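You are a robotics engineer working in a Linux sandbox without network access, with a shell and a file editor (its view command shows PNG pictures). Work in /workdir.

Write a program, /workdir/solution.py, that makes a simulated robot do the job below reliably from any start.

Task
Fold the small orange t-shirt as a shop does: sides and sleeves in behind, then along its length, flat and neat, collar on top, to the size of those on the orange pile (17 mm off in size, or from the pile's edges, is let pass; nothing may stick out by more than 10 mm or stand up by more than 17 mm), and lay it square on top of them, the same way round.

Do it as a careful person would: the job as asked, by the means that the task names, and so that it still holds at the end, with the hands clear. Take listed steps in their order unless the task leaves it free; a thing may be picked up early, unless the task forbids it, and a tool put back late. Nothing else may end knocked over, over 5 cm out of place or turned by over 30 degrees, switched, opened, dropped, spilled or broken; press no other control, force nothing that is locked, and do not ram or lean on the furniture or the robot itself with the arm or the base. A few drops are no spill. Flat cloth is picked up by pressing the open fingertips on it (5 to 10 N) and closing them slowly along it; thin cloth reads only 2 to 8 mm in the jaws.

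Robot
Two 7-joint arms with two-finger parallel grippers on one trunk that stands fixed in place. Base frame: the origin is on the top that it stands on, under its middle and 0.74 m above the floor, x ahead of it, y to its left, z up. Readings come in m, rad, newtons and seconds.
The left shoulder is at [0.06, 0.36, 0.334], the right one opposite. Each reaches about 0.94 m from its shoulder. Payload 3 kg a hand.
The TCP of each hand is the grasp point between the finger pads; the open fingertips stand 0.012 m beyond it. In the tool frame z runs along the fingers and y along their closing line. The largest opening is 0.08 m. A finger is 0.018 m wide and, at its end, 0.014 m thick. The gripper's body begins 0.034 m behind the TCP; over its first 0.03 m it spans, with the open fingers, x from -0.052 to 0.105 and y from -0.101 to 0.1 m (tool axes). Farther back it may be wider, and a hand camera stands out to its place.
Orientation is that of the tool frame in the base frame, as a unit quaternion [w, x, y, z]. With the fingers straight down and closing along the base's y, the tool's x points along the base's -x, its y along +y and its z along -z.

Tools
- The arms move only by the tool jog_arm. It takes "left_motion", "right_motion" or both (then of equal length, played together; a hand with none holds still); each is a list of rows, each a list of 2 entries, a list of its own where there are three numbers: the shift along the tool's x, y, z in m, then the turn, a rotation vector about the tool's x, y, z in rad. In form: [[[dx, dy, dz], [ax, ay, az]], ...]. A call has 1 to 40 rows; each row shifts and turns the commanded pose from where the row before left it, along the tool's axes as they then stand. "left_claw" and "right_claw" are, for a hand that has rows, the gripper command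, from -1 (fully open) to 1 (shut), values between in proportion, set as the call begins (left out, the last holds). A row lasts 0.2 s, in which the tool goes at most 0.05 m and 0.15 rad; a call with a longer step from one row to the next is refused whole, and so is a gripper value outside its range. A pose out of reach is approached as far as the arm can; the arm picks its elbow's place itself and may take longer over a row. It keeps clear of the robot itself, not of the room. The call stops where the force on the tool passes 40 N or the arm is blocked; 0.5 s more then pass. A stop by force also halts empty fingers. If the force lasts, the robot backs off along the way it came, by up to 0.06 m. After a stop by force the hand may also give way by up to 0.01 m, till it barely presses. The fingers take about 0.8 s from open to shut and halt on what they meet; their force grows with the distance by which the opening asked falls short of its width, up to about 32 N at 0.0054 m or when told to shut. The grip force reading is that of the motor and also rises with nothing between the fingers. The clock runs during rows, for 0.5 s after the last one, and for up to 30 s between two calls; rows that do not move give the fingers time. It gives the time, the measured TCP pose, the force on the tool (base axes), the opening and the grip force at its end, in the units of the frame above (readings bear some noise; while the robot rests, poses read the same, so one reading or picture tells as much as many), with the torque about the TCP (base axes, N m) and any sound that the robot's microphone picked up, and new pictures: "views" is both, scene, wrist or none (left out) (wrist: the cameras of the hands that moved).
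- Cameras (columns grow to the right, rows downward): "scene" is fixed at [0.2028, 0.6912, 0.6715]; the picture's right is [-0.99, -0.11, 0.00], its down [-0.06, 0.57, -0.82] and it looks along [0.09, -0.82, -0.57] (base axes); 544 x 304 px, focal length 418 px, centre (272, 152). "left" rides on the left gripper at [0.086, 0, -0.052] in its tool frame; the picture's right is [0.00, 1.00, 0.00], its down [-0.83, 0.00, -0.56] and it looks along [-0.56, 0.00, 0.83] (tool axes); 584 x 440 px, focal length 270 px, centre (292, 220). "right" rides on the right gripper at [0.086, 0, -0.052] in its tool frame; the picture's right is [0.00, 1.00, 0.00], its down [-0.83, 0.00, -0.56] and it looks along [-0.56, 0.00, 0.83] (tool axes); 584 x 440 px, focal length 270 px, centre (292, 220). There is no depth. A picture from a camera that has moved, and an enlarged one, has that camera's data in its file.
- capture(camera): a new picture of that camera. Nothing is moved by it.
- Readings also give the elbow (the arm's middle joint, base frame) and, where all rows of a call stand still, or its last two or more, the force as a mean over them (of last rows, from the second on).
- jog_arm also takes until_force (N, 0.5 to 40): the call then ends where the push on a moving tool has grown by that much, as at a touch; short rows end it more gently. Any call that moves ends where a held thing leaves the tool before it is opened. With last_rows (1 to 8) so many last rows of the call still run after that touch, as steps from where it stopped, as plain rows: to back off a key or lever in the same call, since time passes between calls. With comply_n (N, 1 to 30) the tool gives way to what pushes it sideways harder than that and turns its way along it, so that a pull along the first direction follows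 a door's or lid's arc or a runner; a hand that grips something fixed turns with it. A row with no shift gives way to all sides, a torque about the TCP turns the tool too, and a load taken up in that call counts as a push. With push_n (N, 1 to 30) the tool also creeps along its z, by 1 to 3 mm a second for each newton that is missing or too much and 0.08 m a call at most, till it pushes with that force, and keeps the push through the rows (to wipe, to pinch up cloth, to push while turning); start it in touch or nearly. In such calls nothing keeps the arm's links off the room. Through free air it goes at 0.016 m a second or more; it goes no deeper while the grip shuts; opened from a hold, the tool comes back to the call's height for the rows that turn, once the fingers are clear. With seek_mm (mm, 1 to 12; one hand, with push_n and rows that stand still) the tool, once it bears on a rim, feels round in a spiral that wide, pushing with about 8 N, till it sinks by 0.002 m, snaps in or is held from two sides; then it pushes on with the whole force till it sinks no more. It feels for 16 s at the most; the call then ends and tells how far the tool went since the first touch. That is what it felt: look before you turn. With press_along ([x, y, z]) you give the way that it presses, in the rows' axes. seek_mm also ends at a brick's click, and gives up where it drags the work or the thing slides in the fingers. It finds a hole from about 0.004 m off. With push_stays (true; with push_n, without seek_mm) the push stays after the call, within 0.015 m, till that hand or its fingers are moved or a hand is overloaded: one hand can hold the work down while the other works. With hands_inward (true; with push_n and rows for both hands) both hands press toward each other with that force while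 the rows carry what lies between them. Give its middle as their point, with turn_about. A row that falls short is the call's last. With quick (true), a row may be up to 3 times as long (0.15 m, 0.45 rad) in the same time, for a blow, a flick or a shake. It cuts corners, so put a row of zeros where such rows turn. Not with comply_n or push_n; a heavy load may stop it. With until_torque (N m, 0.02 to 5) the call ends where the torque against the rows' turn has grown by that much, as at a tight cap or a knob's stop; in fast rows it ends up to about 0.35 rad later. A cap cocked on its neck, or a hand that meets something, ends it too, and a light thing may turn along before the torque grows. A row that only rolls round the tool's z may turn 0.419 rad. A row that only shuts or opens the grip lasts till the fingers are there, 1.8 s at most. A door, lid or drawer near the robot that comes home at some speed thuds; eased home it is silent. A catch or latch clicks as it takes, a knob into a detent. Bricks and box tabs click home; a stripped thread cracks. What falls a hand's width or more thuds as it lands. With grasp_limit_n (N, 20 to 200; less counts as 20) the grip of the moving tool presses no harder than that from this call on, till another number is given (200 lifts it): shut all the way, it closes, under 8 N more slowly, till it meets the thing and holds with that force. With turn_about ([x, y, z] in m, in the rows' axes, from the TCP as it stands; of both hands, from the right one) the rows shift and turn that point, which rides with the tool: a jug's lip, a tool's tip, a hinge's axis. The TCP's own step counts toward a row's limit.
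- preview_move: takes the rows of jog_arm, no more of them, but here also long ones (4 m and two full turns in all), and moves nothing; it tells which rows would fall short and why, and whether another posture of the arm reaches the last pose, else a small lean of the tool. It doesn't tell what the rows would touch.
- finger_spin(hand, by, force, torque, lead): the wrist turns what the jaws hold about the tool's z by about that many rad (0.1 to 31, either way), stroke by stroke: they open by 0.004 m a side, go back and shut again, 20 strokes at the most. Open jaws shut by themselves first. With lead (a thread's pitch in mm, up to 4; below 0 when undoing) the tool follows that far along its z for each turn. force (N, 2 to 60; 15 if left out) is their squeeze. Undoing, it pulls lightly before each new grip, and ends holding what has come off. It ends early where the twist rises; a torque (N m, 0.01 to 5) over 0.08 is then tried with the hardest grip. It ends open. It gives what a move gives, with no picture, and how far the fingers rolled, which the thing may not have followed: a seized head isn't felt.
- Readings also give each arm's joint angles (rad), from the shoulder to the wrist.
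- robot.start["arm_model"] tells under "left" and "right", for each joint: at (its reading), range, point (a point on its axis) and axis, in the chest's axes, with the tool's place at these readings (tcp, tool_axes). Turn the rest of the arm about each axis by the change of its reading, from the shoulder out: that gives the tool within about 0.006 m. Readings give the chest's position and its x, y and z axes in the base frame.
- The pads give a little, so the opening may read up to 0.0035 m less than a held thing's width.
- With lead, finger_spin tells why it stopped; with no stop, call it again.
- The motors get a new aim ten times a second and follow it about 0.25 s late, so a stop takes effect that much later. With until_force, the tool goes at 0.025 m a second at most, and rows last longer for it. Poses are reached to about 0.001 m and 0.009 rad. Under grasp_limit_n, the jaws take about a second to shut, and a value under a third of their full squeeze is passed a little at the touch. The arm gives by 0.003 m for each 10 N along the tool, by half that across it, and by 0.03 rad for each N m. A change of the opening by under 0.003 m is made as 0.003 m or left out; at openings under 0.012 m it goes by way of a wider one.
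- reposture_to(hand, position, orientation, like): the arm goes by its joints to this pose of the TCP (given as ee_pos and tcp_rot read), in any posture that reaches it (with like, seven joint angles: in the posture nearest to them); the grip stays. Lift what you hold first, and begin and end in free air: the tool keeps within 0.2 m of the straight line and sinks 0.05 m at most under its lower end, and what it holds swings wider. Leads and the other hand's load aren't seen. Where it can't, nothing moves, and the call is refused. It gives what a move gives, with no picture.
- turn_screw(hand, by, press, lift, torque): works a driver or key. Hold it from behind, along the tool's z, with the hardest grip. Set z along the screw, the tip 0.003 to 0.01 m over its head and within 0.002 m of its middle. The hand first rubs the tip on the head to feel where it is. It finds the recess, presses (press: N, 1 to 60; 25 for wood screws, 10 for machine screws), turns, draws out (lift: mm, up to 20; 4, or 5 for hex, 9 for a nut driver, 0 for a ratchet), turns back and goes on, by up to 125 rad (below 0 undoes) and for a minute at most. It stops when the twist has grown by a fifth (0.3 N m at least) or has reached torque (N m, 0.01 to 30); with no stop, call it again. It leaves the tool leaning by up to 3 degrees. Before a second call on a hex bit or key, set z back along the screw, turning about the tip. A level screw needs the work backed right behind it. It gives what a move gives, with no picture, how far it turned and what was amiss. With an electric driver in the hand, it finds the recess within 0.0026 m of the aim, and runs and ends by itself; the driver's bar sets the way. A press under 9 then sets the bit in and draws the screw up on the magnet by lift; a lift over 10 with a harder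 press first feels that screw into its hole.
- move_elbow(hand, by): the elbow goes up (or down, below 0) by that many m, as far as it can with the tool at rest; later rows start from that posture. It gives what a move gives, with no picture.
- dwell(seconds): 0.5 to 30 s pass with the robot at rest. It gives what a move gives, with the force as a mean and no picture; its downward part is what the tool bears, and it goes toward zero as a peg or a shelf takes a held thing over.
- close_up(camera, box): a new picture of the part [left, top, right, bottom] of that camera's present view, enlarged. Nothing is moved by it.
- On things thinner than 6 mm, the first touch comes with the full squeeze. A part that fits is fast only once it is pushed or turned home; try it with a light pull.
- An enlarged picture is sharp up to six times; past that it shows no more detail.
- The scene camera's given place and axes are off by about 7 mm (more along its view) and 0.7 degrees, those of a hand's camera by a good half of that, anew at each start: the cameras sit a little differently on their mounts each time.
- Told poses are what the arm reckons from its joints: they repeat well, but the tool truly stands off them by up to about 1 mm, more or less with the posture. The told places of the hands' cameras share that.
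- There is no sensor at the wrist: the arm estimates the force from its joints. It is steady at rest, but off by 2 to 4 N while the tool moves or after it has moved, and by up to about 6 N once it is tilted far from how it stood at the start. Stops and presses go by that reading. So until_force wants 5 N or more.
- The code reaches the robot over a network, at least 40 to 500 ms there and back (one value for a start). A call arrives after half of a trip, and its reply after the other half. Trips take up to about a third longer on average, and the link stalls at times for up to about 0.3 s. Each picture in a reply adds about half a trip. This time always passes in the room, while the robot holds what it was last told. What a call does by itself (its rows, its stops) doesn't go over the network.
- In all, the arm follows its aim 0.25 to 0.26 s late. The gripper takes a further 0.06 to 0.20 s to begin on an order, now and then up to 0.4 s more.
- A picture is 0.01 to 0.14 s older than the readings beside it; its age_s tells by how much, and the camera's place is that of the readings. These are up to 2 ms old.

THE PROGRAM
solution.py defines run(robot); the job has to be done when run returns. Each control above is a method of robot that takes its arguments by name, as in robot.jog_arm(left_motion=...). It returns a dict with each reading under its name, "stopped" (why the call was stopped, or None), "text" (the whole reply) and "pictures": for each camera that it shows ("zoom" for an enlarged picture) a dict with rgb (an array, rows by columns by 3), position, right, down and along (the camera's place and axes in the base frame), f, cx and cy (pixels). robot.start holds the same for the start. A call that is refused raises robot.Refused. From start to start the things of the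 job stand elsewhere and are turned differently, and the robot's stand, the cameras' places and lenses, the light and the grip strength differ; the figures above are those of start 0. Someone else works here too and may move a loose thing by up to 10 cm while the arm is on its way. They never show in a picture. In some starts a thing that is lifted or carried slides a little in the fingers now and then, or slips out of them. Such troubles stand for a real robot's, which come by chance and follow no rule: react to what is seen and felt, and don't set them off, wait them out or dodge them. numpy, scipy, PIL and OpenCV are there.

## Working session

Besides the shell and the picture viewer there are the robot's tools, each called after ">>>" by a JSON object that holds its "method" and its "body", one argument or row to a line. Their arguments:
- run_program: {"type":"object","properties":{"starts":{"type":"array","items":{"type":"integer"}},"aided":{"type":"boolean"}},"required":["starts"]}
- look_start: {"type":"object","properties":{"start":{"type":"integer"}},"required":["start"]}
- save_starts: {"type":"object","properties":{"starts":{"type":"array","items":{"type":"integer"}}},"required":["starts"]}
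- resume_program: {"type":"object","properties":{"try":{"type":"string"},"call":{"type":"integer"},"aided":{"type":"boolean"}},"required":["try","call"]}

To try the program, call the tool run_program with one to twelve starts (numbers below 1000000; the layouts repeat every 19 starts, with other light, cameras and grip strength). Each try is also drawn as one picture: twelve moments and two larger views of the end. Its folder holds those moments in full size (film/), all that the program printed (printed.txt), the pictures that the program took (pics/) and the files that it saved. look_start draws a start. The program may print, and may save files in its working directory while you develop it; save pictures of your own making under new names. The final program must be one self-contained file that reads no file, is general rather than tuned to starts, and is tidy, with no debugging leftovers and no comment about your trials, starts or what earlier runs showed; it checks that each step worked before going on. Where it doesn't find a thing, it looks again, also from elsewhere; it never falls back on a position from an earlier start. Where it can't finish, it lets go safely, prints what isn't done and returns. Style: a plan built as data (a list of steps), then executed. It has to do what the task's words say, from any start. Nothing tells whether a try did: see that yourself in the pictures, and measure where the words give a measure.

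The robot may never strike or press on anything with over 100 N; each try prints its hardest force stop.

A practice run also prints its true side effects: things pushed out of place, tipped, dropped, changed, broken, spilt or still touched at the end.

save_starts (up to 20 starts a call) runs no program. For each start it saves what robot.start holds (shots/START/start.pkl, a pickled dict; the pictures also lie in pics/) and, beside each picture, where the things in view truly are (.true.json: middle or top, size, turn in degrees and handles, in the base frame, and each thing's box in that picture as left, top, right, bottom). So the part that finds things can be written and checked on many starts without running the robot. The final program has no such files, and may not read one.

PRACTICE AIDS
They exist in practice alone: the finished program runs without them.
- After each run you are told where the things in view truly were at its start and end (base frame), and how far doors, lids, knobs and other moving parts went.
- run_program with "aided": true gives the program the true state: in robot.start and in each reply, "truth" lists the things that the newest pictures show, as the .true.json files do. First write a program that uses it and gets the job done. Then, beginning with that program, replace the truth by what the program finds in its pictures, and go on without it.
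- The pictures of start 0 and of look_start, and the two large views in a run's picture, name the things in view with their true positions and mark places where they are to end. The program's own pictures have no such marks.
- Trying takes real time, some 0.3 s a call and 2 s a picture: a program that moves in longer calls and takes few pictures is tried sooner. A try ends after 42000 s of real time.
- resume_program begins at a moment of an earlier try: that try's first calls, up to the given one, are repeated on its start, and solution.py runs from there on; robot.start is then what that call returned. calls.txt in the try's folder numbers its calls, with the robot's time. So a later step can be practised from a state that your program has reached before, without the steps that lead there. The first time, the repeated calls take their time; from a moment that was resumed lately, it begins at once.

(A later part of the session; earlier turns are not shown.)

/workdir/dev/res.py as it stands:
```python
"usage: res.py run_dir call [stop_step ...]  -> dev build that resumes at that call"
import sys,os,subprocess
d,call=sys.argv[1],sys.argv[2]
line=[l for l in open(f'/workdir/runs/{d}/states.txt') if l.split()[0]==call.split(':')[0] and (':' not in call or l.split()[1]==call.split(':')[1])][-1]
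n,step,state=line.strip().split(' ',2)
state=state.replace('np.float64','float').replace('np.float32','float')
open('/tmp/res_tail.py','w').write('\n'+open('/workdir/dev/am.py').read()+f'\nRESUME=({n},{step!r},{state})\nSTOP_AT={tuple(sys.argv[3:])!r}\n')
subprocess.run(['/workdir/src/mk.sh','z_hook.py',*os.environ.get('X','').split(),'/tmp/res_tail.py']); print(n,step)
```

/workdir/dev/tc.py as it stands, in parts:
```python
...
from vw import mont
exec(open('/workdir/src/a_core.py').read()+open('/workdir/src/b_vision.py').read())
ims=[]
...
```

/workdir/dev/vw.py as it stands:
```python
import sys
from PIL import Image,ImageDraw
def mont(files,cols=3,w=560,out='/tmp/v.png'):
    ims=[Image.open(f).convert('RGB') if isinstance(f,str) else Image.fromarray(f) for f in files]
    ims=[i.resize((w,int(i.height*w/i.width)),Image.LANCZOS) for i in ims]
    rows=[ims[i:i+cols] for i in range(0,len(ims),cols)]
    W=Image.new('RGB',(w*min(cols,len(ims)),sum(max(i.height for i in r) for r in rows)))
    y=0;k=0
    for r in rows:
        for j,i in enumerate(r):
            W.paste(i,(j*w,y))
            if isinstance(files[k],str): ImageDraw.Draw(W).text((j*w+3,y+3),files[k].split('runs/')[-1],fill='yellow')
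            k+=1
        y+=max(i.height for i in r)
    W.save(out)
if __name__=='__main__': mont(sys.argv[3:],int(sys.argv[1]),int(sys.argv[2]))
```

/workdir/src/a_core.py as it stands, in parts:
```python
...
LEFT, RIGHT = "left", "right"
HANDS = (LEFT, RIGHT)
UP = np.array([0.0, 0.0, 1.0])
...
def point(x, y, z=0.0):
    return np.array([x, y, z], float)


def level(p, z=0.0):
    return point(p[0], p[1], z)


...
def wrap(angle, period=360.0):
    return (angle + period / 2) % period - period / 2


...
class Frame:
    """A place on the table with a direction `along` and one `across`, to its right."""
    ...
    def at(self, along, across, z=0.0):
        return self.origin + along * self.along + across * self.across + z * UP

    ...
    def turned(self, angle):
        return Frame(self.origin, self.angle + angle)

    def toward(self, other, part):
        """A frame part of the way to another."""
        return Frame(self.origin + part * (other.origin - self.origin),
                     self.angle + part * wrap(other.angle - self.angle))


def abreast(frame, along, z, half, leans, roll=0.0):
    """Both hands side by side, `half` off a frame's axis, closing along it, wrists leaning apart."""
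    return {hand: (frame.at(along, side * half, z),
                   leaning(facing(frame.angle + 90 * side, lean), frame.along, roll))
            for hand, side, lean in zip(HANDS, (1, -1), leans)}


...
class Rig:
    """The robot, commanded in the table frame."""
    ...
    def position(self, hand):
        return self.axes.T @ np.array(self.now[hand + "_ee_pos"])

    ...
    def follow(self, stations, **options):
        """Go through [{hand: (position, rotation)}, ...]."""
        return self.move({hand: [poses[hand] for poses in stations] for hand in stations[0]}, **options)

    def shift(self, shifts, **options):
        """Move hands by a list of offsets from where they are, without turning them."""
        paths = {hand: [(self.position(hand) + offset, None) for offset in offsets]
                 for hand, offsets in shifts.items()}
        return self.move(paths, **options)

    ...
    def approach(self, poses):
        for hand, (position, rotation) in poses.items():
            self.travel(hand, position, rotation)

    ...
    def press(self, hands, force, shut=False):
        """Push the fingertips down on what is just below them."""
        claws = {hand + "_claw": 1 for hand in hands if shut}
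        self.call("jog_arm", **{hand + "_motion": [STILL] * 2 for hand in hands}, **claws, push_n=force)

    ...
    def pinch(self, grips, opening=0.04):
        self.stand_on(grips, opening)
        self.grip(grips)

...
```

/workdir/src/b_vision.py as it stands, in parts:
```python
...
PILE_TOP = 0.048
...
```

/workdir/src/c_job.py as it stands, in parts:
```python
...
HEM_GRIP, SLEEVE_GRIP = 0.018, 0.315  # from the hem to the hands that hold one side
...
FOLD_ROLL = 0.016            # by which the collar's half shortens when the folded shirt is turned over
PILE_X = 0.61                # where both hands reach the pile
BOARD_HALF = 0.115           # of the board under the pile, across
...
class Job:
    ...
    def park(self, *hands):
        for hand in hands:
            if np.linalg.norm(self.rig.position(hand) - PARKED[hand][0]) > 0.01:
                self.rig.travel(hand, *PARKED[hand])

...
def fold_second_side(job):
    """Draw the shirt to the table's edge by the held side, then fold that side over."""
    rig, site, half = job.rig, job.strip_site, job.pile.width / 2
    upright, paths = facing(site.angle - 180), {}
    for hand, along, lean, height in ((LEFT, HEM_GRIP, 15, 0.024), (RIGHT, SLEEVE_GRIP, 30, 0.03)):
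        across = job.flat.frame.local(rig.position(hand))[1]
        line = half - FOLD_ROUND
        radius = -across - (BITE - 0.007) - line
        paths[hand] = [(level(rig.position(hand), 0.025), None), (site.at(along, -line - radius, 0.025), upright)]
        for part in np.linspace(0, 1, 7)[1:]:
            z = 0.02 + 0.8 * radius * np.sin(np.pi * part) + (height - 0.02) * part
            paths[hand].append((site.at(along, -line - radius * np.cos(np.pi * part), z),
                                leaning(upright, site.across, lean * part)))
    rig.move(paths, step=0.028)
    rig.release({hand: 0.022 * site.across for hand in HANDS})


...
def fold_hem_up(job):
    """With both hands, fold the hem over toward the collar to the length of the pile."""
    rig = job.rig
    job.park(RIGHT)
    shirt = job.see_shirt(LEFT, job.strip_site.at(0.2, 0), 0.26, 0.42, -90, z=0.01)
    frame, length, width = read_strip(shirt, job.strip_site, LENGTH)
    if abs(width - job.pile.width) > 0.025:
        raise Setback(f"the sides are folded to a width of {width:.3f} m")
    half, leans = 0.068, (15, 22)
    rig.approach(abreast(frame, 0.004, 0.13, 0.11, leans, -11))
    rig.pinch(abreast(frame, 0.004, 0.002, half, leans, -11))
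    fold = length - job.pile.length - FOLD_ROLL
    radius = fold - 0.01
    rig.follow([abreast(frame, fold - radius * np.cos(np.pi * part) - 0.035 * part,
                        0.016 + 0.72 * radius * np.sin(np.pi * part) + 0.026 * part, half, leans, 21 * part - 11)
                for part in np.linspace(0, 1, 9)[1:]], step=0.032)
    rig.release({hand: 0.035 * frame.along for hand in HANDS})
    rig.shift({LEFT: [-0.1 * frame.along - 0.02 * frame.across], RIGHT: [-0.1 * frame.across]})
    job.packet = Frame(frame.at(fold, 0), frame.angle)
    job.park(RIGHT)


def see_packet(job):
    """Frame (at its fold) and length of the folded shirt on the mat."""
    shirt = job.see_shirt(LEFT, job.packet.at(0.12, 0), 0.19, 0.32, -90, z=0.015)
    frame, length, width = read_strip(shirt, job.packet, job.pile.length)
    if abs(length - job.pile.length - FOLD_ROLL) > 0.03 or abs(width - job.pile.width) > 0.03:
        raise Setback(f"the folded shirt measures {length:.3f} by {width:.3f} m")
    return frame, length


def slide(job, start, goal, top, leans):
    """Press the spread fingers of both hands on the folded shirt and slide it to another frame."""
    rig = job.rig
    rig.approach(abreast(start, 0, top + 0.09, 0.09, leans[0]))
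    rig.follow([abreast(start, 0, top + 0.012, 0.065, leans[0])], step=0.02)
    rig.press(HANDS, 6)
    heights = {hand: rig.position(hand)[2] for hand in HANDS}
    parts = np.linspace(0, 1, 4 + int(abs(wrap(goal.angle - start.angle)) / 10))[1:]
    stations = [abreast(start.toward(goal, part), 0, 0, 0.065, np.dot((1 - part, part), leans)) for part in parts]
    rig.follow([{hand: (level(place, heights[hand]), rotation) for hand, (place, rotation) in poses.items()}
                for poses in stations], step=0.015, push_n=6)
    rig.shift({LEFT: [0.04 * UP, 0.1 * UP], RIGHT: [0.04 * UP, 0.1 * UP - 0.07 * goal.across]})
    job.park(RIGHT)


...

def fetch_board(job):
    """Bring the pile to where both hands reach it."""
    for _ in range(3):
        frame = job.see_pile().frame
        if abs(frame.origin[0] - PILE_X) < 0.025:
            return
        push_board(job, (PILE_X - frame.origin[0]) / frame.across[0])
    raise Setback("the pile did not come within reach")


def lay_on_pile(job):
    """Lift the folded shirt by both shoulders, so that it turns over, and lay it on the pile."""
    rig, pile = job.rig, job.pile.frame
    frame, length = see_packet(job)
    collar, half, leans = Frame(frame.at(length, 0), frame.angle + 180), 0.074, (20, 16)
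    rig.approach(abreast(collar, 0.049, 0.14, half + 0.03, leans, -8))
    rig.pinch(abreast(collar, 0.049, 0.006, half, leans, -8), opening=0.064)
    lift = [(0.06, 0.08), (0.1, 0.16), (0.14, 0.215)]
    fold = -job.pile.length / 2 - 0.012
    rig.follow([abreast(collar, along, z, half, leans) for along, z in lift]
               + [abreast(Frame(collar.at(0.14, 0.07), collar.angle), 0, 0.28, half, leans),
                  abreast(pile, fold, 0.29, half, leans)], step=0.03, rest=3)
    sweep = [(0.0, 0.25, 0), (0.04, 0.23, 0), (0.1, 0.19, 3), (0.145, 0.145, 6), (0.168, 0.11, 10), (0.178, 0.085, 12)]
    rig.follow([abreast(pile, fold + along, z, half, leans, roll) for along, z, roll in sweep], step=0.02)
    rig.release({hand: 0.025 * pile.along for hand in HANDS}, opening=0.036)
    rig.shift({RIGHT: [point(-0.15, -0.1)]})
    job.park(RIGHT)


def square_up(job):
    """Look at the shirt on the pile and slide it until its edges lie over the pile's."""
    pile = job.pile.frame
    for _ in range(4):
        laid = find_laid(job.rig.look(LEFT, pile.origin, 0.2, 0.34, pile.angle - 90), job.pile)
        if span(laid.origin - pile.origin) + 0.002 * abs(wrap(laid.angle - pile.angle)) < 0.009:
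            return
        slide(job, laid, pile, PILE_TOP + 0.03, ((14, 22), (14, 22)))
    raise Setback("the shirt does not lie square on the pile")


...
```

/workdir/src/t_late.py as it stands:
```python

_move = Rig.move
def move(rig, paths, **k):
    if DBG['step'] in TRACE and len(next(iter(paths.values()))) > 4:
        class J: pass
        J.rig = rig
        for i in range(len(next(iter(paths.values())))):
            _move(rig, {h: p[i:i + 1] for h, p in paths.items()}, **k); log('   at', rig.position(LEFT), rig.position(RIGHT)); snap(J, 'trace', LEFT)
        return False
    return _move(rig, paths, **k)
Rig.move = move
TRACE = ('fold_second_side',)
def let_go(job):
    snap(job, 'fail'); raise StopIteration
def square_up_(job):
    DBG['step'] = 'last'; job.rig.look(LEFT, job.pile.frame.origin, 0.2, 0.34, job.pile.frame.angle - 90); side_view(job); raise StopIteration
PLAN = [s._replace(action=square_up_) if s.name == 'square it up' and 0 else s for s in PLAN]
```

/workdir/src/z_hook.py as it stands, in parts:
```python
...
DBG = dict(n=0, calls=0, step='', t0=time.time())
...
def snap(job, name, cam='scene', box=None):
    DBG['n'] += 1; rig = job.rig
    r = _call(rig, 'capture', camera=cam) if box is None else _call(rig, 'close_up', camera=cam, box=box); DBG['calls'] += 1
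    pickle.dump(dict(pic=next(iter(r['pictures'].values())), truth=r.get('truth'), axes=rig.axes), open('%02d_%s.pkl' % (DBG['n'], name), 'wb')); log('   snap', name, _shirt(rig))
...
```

View /tmp/v.png

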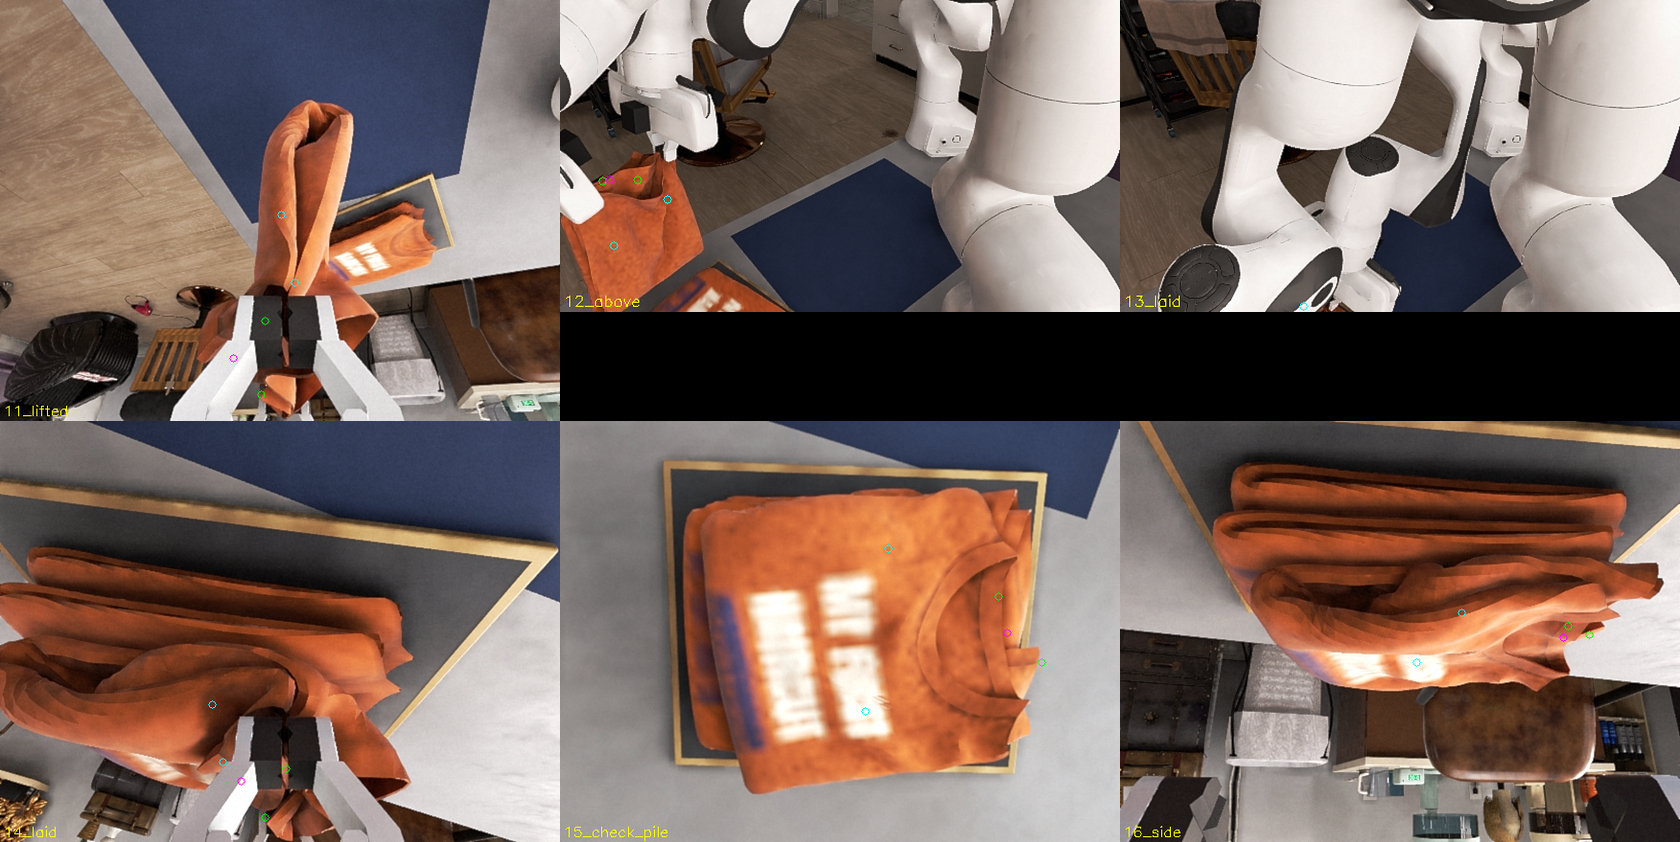

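```bash
cd /workdir; python3 - <<'E'
p='src/a_core.py'; s=open(p).read()
s=s.replace("def abreast(frame, along, z, half, leans, roll=0.0):","def abreast(frame, along, z, half, roll=0.0, lean=0.0):")
s=s.replace("""            for hand, side, lean in zip(HANDS, (1, -1), leans)}""","""            for hand, side in zip(HANDS, (1, -1))}""")
open(p,'w').write(s)
p='src/c_job.py'; s=open(p).read()
s=s.replace("((LEFT, HEM_GRIP, 15, 0.024), (RIGHT, SLEEVE_GRIP, 30, 0.03))","((LEFT, HEM_GRIP, 15, 0.028), (RIGHT, SLEEVE_GRIP, 30, 0.042))")
s=s.replace("PILE_X = 0.61 ","PILE_X = 0.59 ")
old=s[s.index("    half, leans = 0.068, (15, 22)\n"):s.index("def see_packet")]
new='''    half = 0.073
    rig.approach(abreast(frame, 0.006, 0.13, 0.11, -11))
    rig.pinch(abreast(frame, 0.006, 0.002, half, -11))
    drawn = Frame(frame.at(-0.06, 0), frame.angle)
    fold = length - job.pile.length - FOLD_ROLL
    radius = fold - 0.01
    rig.follow([abreast(frame, 0.006, 0.032, half), abreast(drawn, 0.006, 0.032, half)]
               + [abreast(drawn, fold - radius * np.cos(np.pi * part) - 0.04 * part,
                          0.028 + 0.66 * radius * np.sin(np.pi * part) + 0.014 * part, half, 12 * part)
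                  for part in np.linspace(0, 1, 9)[1:]], step=0.032)
    rig.release({hand: 0.033 * frame.along for hand in HANDS})
    rig.shift({RIGHT: [-0.1 * frame.across]})
    job.packet = Frame(drawn.at(fold, 0), frame.angle)
    job.park(RIGHT)


'''
s=s.replace(old,new)
old=s[s.index("def slide(job"):s.index("def fetch_board")]
new='''def slide(job, start, goal, top, lean=0.0):
    """Press the spread fingers of both hands on the folded shirt and slide it to another frame."""
    rig, half = job.rig, 0.071
    rig.approach(abreast(start, 0, top + 0.09, 0.11, lean=lean))
    rig.follow([abreast(start, 0, top + clear, half, lean=lean) for clear in (0.05, 0.012)], step=0.02)
    rig.press(HANDS, 6)
    heights = {hand: rig.position(hand)[2] for hand in HANDS}
    parts = np.linspace(0, 1, 4 + int(abs(wrap(goal.angle - start.angle)) / 10))[1:]
    stations = [abreast(start.toward(goal, part), 0, 0, half, lean=lean) for part in parts]
    rig.follow([{hand: (level(place, heights[hand]), rotation) for hand, (place, rotation) in poses.items()}
                for poses in stations], step=0.015, push_n=6)
    rig.shift({LEFT: [0.04 * UP, 0.1 * UP], RIGHT: [0.04 * UP, 0.1 * UP - 0.07 * goal.across]})
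    job.park(RIGHT)


def turn_packet(job):
    """Turn the folded shirt on the mat, so that it lies beside the pile, end for end."""
    frame, _ = see_packet(job)
    goal = Frame(point(0.27, -0.195), 186)
    slide(job, Frame(frame.at(0.098, 0), frame.angle - 90), goal, 0.025)
    job.packet = Frame(goal.turned(90).at(-0.098, 0), 270)


'''
s=s.replace(old,new)
old=s[s.index("    collar, half, leans = Frame(frame.at(length, 0)"):s.index("    rig.release({hand: 0.025 * pile.along")]
new='''    collar, half = Frame(frame.at(length, 0), frame.angle + 180), 0.075
    rig.approach(abreast(collar, 0.049, 0.14, half + 0.035, -8))
    rig.pinch(abreast(collar, 0.049, 0.006, half, -8), opening=0.064)
    lift = [(0.06, 0.08), (0.1, 0.16), (0.14, 0.215)]
    fold = -job.pile.length / 2 - 0.012
    rig.follow([abreast(collar, along, z, half) for along, z in lift]
               + [abreast(Frame(collar.at(0.14, 0.07), collar.angle), 0, 0.28, half, lean=4),
                  abreast(pile, fold, 0.29, half, lean=11)], step=0.03, rest=3)
    sweep = [(0.0, 0.25, 0), (0.04, 0.23, 0), (0.1, 0.19, 3), (0.145, 0.145, 6), (0.168, 0.11, 10), (0.178, 0.09, 12)]
    rig.follow([abreast(pile, fold + along, z, half, roll, 11) for along, z, roll in sweep], step=0.02)
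'''
s=s.replace(old,new)
s=s.replace("slide(job, laid, pile, PILE_TOP + 0.03, ((14, 22), (14, 22)))","slide(job, laid, pile, PILE_TOP + 0.03, 11)")
open(p,'w').write(s)
p='src/t_late.py'; s=open(p).read()
s=s.replace("TRACE = ('fold_second_side',)","TRACE = ()")
s+='''
_release = Rig.release
def release(rig, ways, **k):
    class J: pass
    J.rig = rig
    if DBG['step'] in ('fold_hem_up', 'lay_on_pile'): snap(J, 'held', RIGHT)
    _release(rig, ways, **k)
Rig.release = release
'''
open(p,'w').write(s)
E
src/mk.sh z_hook.py; python3 dev/mock.py 0 3;  X=t_late.py python3 dev/res.py 035_start0 103
```

```text
0 t=394
    ('lay_flat', 'arms') (-0.004, 59, [0.22, -0.04, 0.26], [1.63, -0.12, -0.37, 2.44, 0.33, 0.67, -0.29])
    ('lay_flat', 'rpole') (0.001, 59, [0.23, 0.04, 0.15], [1.7, 0.26, -0.26, 2.31, 1.07, 0.44, -0.13])
    ('lay_folded', 'rpole') (-0.058, 75, [0.14, 0.01, 0.02], [1.93, 0.5, -0.34, 2.38, 1.73, 0.36, -3.79])
    ('lay_folded', 'rlim') (-0.142, 75, [0.14, 0.01, 0.02], [1.93, 0.5, -0.34, 2.38, 1.73, 0.36, -3.79])
    ('check_flat', 'rpole') (-0.03, 77, [0.14, 0.01, 0.15], [2.04, 0.07, -0.49, 2.59, 0.99, 0.31, -3.14])
    ('fold_hem_up', 'arms') (0.005, 102, [0.18, -0.32, 0.14], [0.52, -0.08, 0.25, 2.87, 0.16, 0.13, -1.74])
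    ('turn_packet', 'arms') (0.002, 112, [0.28, -0.27, 0.08], [0.4, 0.36, 0.41, 2.41, -0.35, 0.42, -1.36])
    ('lay_on_pile', 'arms') (0.01, 133, [0.18, -0.2, 0.21], [1.3, -0.24, -0.28, 2.66, -0.1, 0.71, 0.32])
3 t=359
    ('lay_flat', 'arms') (-0.002, 219, [0.22, -0.08, 0.26], [1.59, -0.17, -0.4, 2.49, 0.31, 0.69, -0.34])
    ('lay_folded', 'rlim') (-0.241, 235, [0.14, -0.03, 0.02], [1.88, 0.46, -0.36, 2.45, 1.75, 0.38, -3.89])
    ('lay_folded', 'rpole') (-0.031, 235, [0.14, -0.03, 0.02], [1.88, 0.46, -0.36, 2.45, 1.75, 0.38, -3.89])
    ('check_flat', 'rpole') (-0.002, 237, [0.14, -0.03, 0.15], [1.96, 0.01, -0.49, 2.66, 0.96, 0.31, -3.2])
    ('fold_hem_up', 'arms') (0.0, 262, [0.18, -0.35, 0.17], [0.2, -0.22, 0.53, 2.85, 0.42, 0.3, -2.03])
    ('turn_packet', 'arms') (0.002, 271, [0.28, -0.27, 0.04], [0.46, 0.47, 0.32, 2.38, -0.44, 0.34, -1.29])
    ('lay_on_pile', 'arms') (0.01, 293, [0.18, -0.2, 0.21], [1.3, -0.24, -0.28, 2.66, -0.1, 0.71, 0.32])
103 take_free_side
```

>>> {"method": "resume_program", "body": {
  "try": "035_start0",
  "call": 103,
  "aided": true
}}

```text
start 0: the program ran to its end; ended at 436 s after 102 calls; force stops 0; side effects: kt board was pushed out of place; picture: runs/038_start0/film.png
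truly, at the start (base frame, m): small orange t-shirt middle [0.178, 0.033, 0.022], its own corners (two of the hem, then the upper outer ends) [[0.227, 0.007, 0.003], [0.171, 0.033, 0.002], [0.208, 0.097, 0.001], [0.114, -0.072, 0.002]], the middle of its top edge [0.122, 0.048, 0.002], 22% lying open; folded orange t-shirt middle [0.448, 0.304, 0.037], turned 57.0 degrees; folded orange t-shirt middle [0.432, 0.303, 0.016], turned 54.0 degrees; shirt board middle [0.441, 0.303, 0.003], turned 55.0 degrees
truly, at the end (base frame, m): small orange t-shirt middle [0.493, 0.347, 0.061], its own corners (two of the hem, then the upper outer ends) [[0.393, 0.359, 0.07], [0.465, 0.446, 0.055], [0.441, 0.338, 0.057], [0.472, 0.388, 0.057]], the middle of its top edge [0.485, 0.36, 0.075], 27% lying open; folded orange t-shirt middle [0.488, 0.349, 0.037], turned 63.0 degrees; folded orange t-shirt middle [0.474, 0.348, 0.016], turned 60.0 degrees; shirt board middle [0.481, 0.348, 0.003], turned 61.0 degrees
```

```bash
cd /workdir/runs/038_start0; cat log.txt | cut -c1-250; python3 ../../dev/v2.py 3 560 $(ls *.pkl | grep -v board)
```

```text
STEP take_free_side call 103 t=219 real 0
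   pinch {'l': (array([ 0.482, -0.277,  0.   ]), -9, 'z0.0150'), 'r': (array([ 0.175, -0.323,  0.   ]), -9, 'z0.0159')}
   touch 109 ('l', array([ 0.483, -0.277,  0.015]), 0.0025, [0.4, 1.1, 5.8]) ('r', array([ 0.176, -0.323,  0.015]), 0.0022, [0.4, 1.9, 3.5]) gap 0.310
STEP fold_second_side call 109 t=228 real 41 ('l', 0.0025) ('r', 0.0022)
STEP fold_hem_up call 113 t=238 real 105
   pic 01_fold_hem_up open 0.56 top 0.027 corners [[ 0.483 -0.2    0.013] [ 0.474 -0.282  0.014] [ 0.147 -0.194  0.023] [ 0.148 -0.255  0.007] [ 0.059 -0.23   0.002]]
   strip [ 0.476 -0.236  0.   ] 179.2 [0.43  0.193]
   pinch {'l': (array([ 0.471, -0.162,  0.002]), -91, 'z0.0187'), 'r': (array([ 0.469, -0.308,  0.002]), 89, 'z0.0184')}
   touch 122 ('l', array([ 0.47 , -0.162,  0.017]), 0.0045, [-1.4, 0.1, 5.4]) ('r', array([ 0.469, -0.309,  0.016]), 0.003, [-0.3, 2.0, 5.9]) gap 0.147
   snap held open 0.31 top 0.053 corners [[ 0.221 -0.194  0.041] [ 0.205 -0.281  0.042] [ 0.219 -0.177  0.013] [ 0.214 -0.238  0.007] [ 0.127 -0.207  0.002]]
STEP turn_packet call 129 t=268 real 259
   pic 03_turn_packet open 0.32 top 0.044 corners [[ 0.163 -0.175  0.008] [ 0.18  -0.282  0.013] [ 0.217 -0.175  0.015] [ 0.214 -0.238  0.007] [ 0.127 -0.207  0.002]]
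   strip [ 0.359 -0.226  0.   ] 176.2 [0.244 0.197]
STEP fetch_board call 138 t=288 real 384
   pic 04_fetch_board open 0.32 top 0.044 corners [[ 0.229 -0.296  0.008] [ 0.34  -0.271  0.011] [ 0.228 -0.241  0.015] [ 0.291 -0.242  0.008] [ 0.264 -0.33   0.002]]
   touch 143 ('l', array([ 0.859, -0.023,  0.016]), 0.0795, [-0.6, -1.4, 0.5]) gap 1.010
   pic 05_fetch_board open 0.32 top 0.044 corners [[ 0.229 -0.296  0.008] [ 0.34  -0.271  0.011] [ 0.228 -0.241  0.015] [ 0.291 -0.242  0.008] [ 0.264 -0.33   0.002]]
   pic 06_fetch_board open 0.32 top 0.044 corners [[ 0.229 -0.296  0.008] [ 0.34  -0.271  0.011] [ 0.228 -0.241  0.015] [ 0.291 -0.242  0.008] [ 0.264 -0.33   0.002]]
STEP lay_on_pile call 149 t=311 real 417
   pic 07_lay_on_pile open 0.32 top 0.044 corners [[ 0.229 -0.296  0.008] [ 0.34  -0.271  0.011] [ 0.228 -0.241  0.015] [ 0.291 -0.242  0.008] [ 0.264 -0.33   0.002]]
   strip [ 0.264 -0.096  0.   ] 269.7 [0.242 0.2  ]
   pinch {'l': (array([ 0.338, -0.289,  0.006]), 180, 'z0.0222'), 'r': (array([ 0.188, -0.289,  0.006]), 0, 'z0.0234')}
   touch 157 ('l', array([ 0.338, -0.289,  0.02 ]), 0.007, [-1.7, -1.4, 5.5]) ('r', array([ 0.189, -0.288,  0.021]), 0.0075, [0.6, 2.1, 6.7]) gap 0.149
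   snap held open 0.22 top 0.111 corners [[ 0.549 -0.074  0.097] [ 0.649 -0.025  0.069] [ 0.554 -0.073  0.059] [ 0.617 -0.062  0.056] [ 0.605 -0.09   0.088]]
STEP square_up call 165 t=352 real 772
   pic 09_square_up open 0.25 top 0.101 corners [[ 0.532 -0.028  0.082] [ 0.648 -0.018  0.055] [ 0.553 -0.072  0.059] [ 0.617 -0.062  0.057] [ 0.604 -0.089  0.077]]
   laid [0.    0.002] -6 pile [ 0.594 -0.104  0.   ] 108 [0.226 0.188]
   pic 10_square_up open 0.27 top 0.094 corners [[ 0.532 -0.024  0.07 ] [ 0.644 -0.015  0.055] [ 0.552 -0.072  0.057] [ 0.611 -0.059  0.057] [ 0.6   -0.087  0.076]]
   laid [0.002 0.002] -4 pile [ 0.594 -0.104  0.   ] 108 [0.226 0.188]
   pic 11_square_up open 0.27 top 0.093 corners [[ 0.532 -0.023  0.07 ] [ 0.645 -0.014  0.055] [ 0.551 -0.073  0.057] [ 0.61  -0.059  0.057] [ 0.6   -0.088  0.075]]
   laid [0.002 0.002] -4 pile [ 0.594 -0.104  0.   ] 108 [0.226 0.188]
   pic 12_square_up open 0.27 top 0.093 corners [[ 0.532 -0.024  0.07 ] [ 0.644 -0.013  0.055] [ 0.551 -0.073  0.057] [ 0.607 -0.06   0.057] [ 0.598 -0.088  0.075]]
   laid [0. 0.] -4 pile [ 0.594 -0.104  0.   ] 108 [0.226 0.188]
STEP return_board call 194 t=418 real 959
   snap side open 0.27 top 0.093 corners [[ 0.532 -0.024  0.07 ] [ 0.644 -0.013  0.055] [ 0.551 -0.073  0.057] [ 0.607 -0.06   0.057] [ 0.598 -0.088  0.075]]
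   pic 14_return_board open 0.27 top 0.093 corners [[ 0.532 -0.024  0.07 ] [ 0.644 -0.013  0.055] [ 0.551 -0.073  0.057] [ 0.607 -0.06   0.057] [ 0.598 -0.088  0.075]]
   note 203 jog_arm ["stopped in row 13 (left hand): the force on the tool changed by as much as was asked; the commanded pose now lies on the row's line, as far along as the tool got"]
   touch 203 ('l', array([0.545, 0.041, 0.025]), 0.08, [-0.1, -0.3, 2.9]) gap 0.822
PRINT Could not slide the pile back: the fingers met something beside the board.
   snap fail open 0.27 top 0.093 corners [[ 0.532 -0.024  0.07 ] [ 0.644 -0.013  0.055] [ 0.551 -0.073  0.057] [ 0.608 -0.059  0.057] [ 0.598 -0.088  0.075]]
STOPPED
END real 982
```

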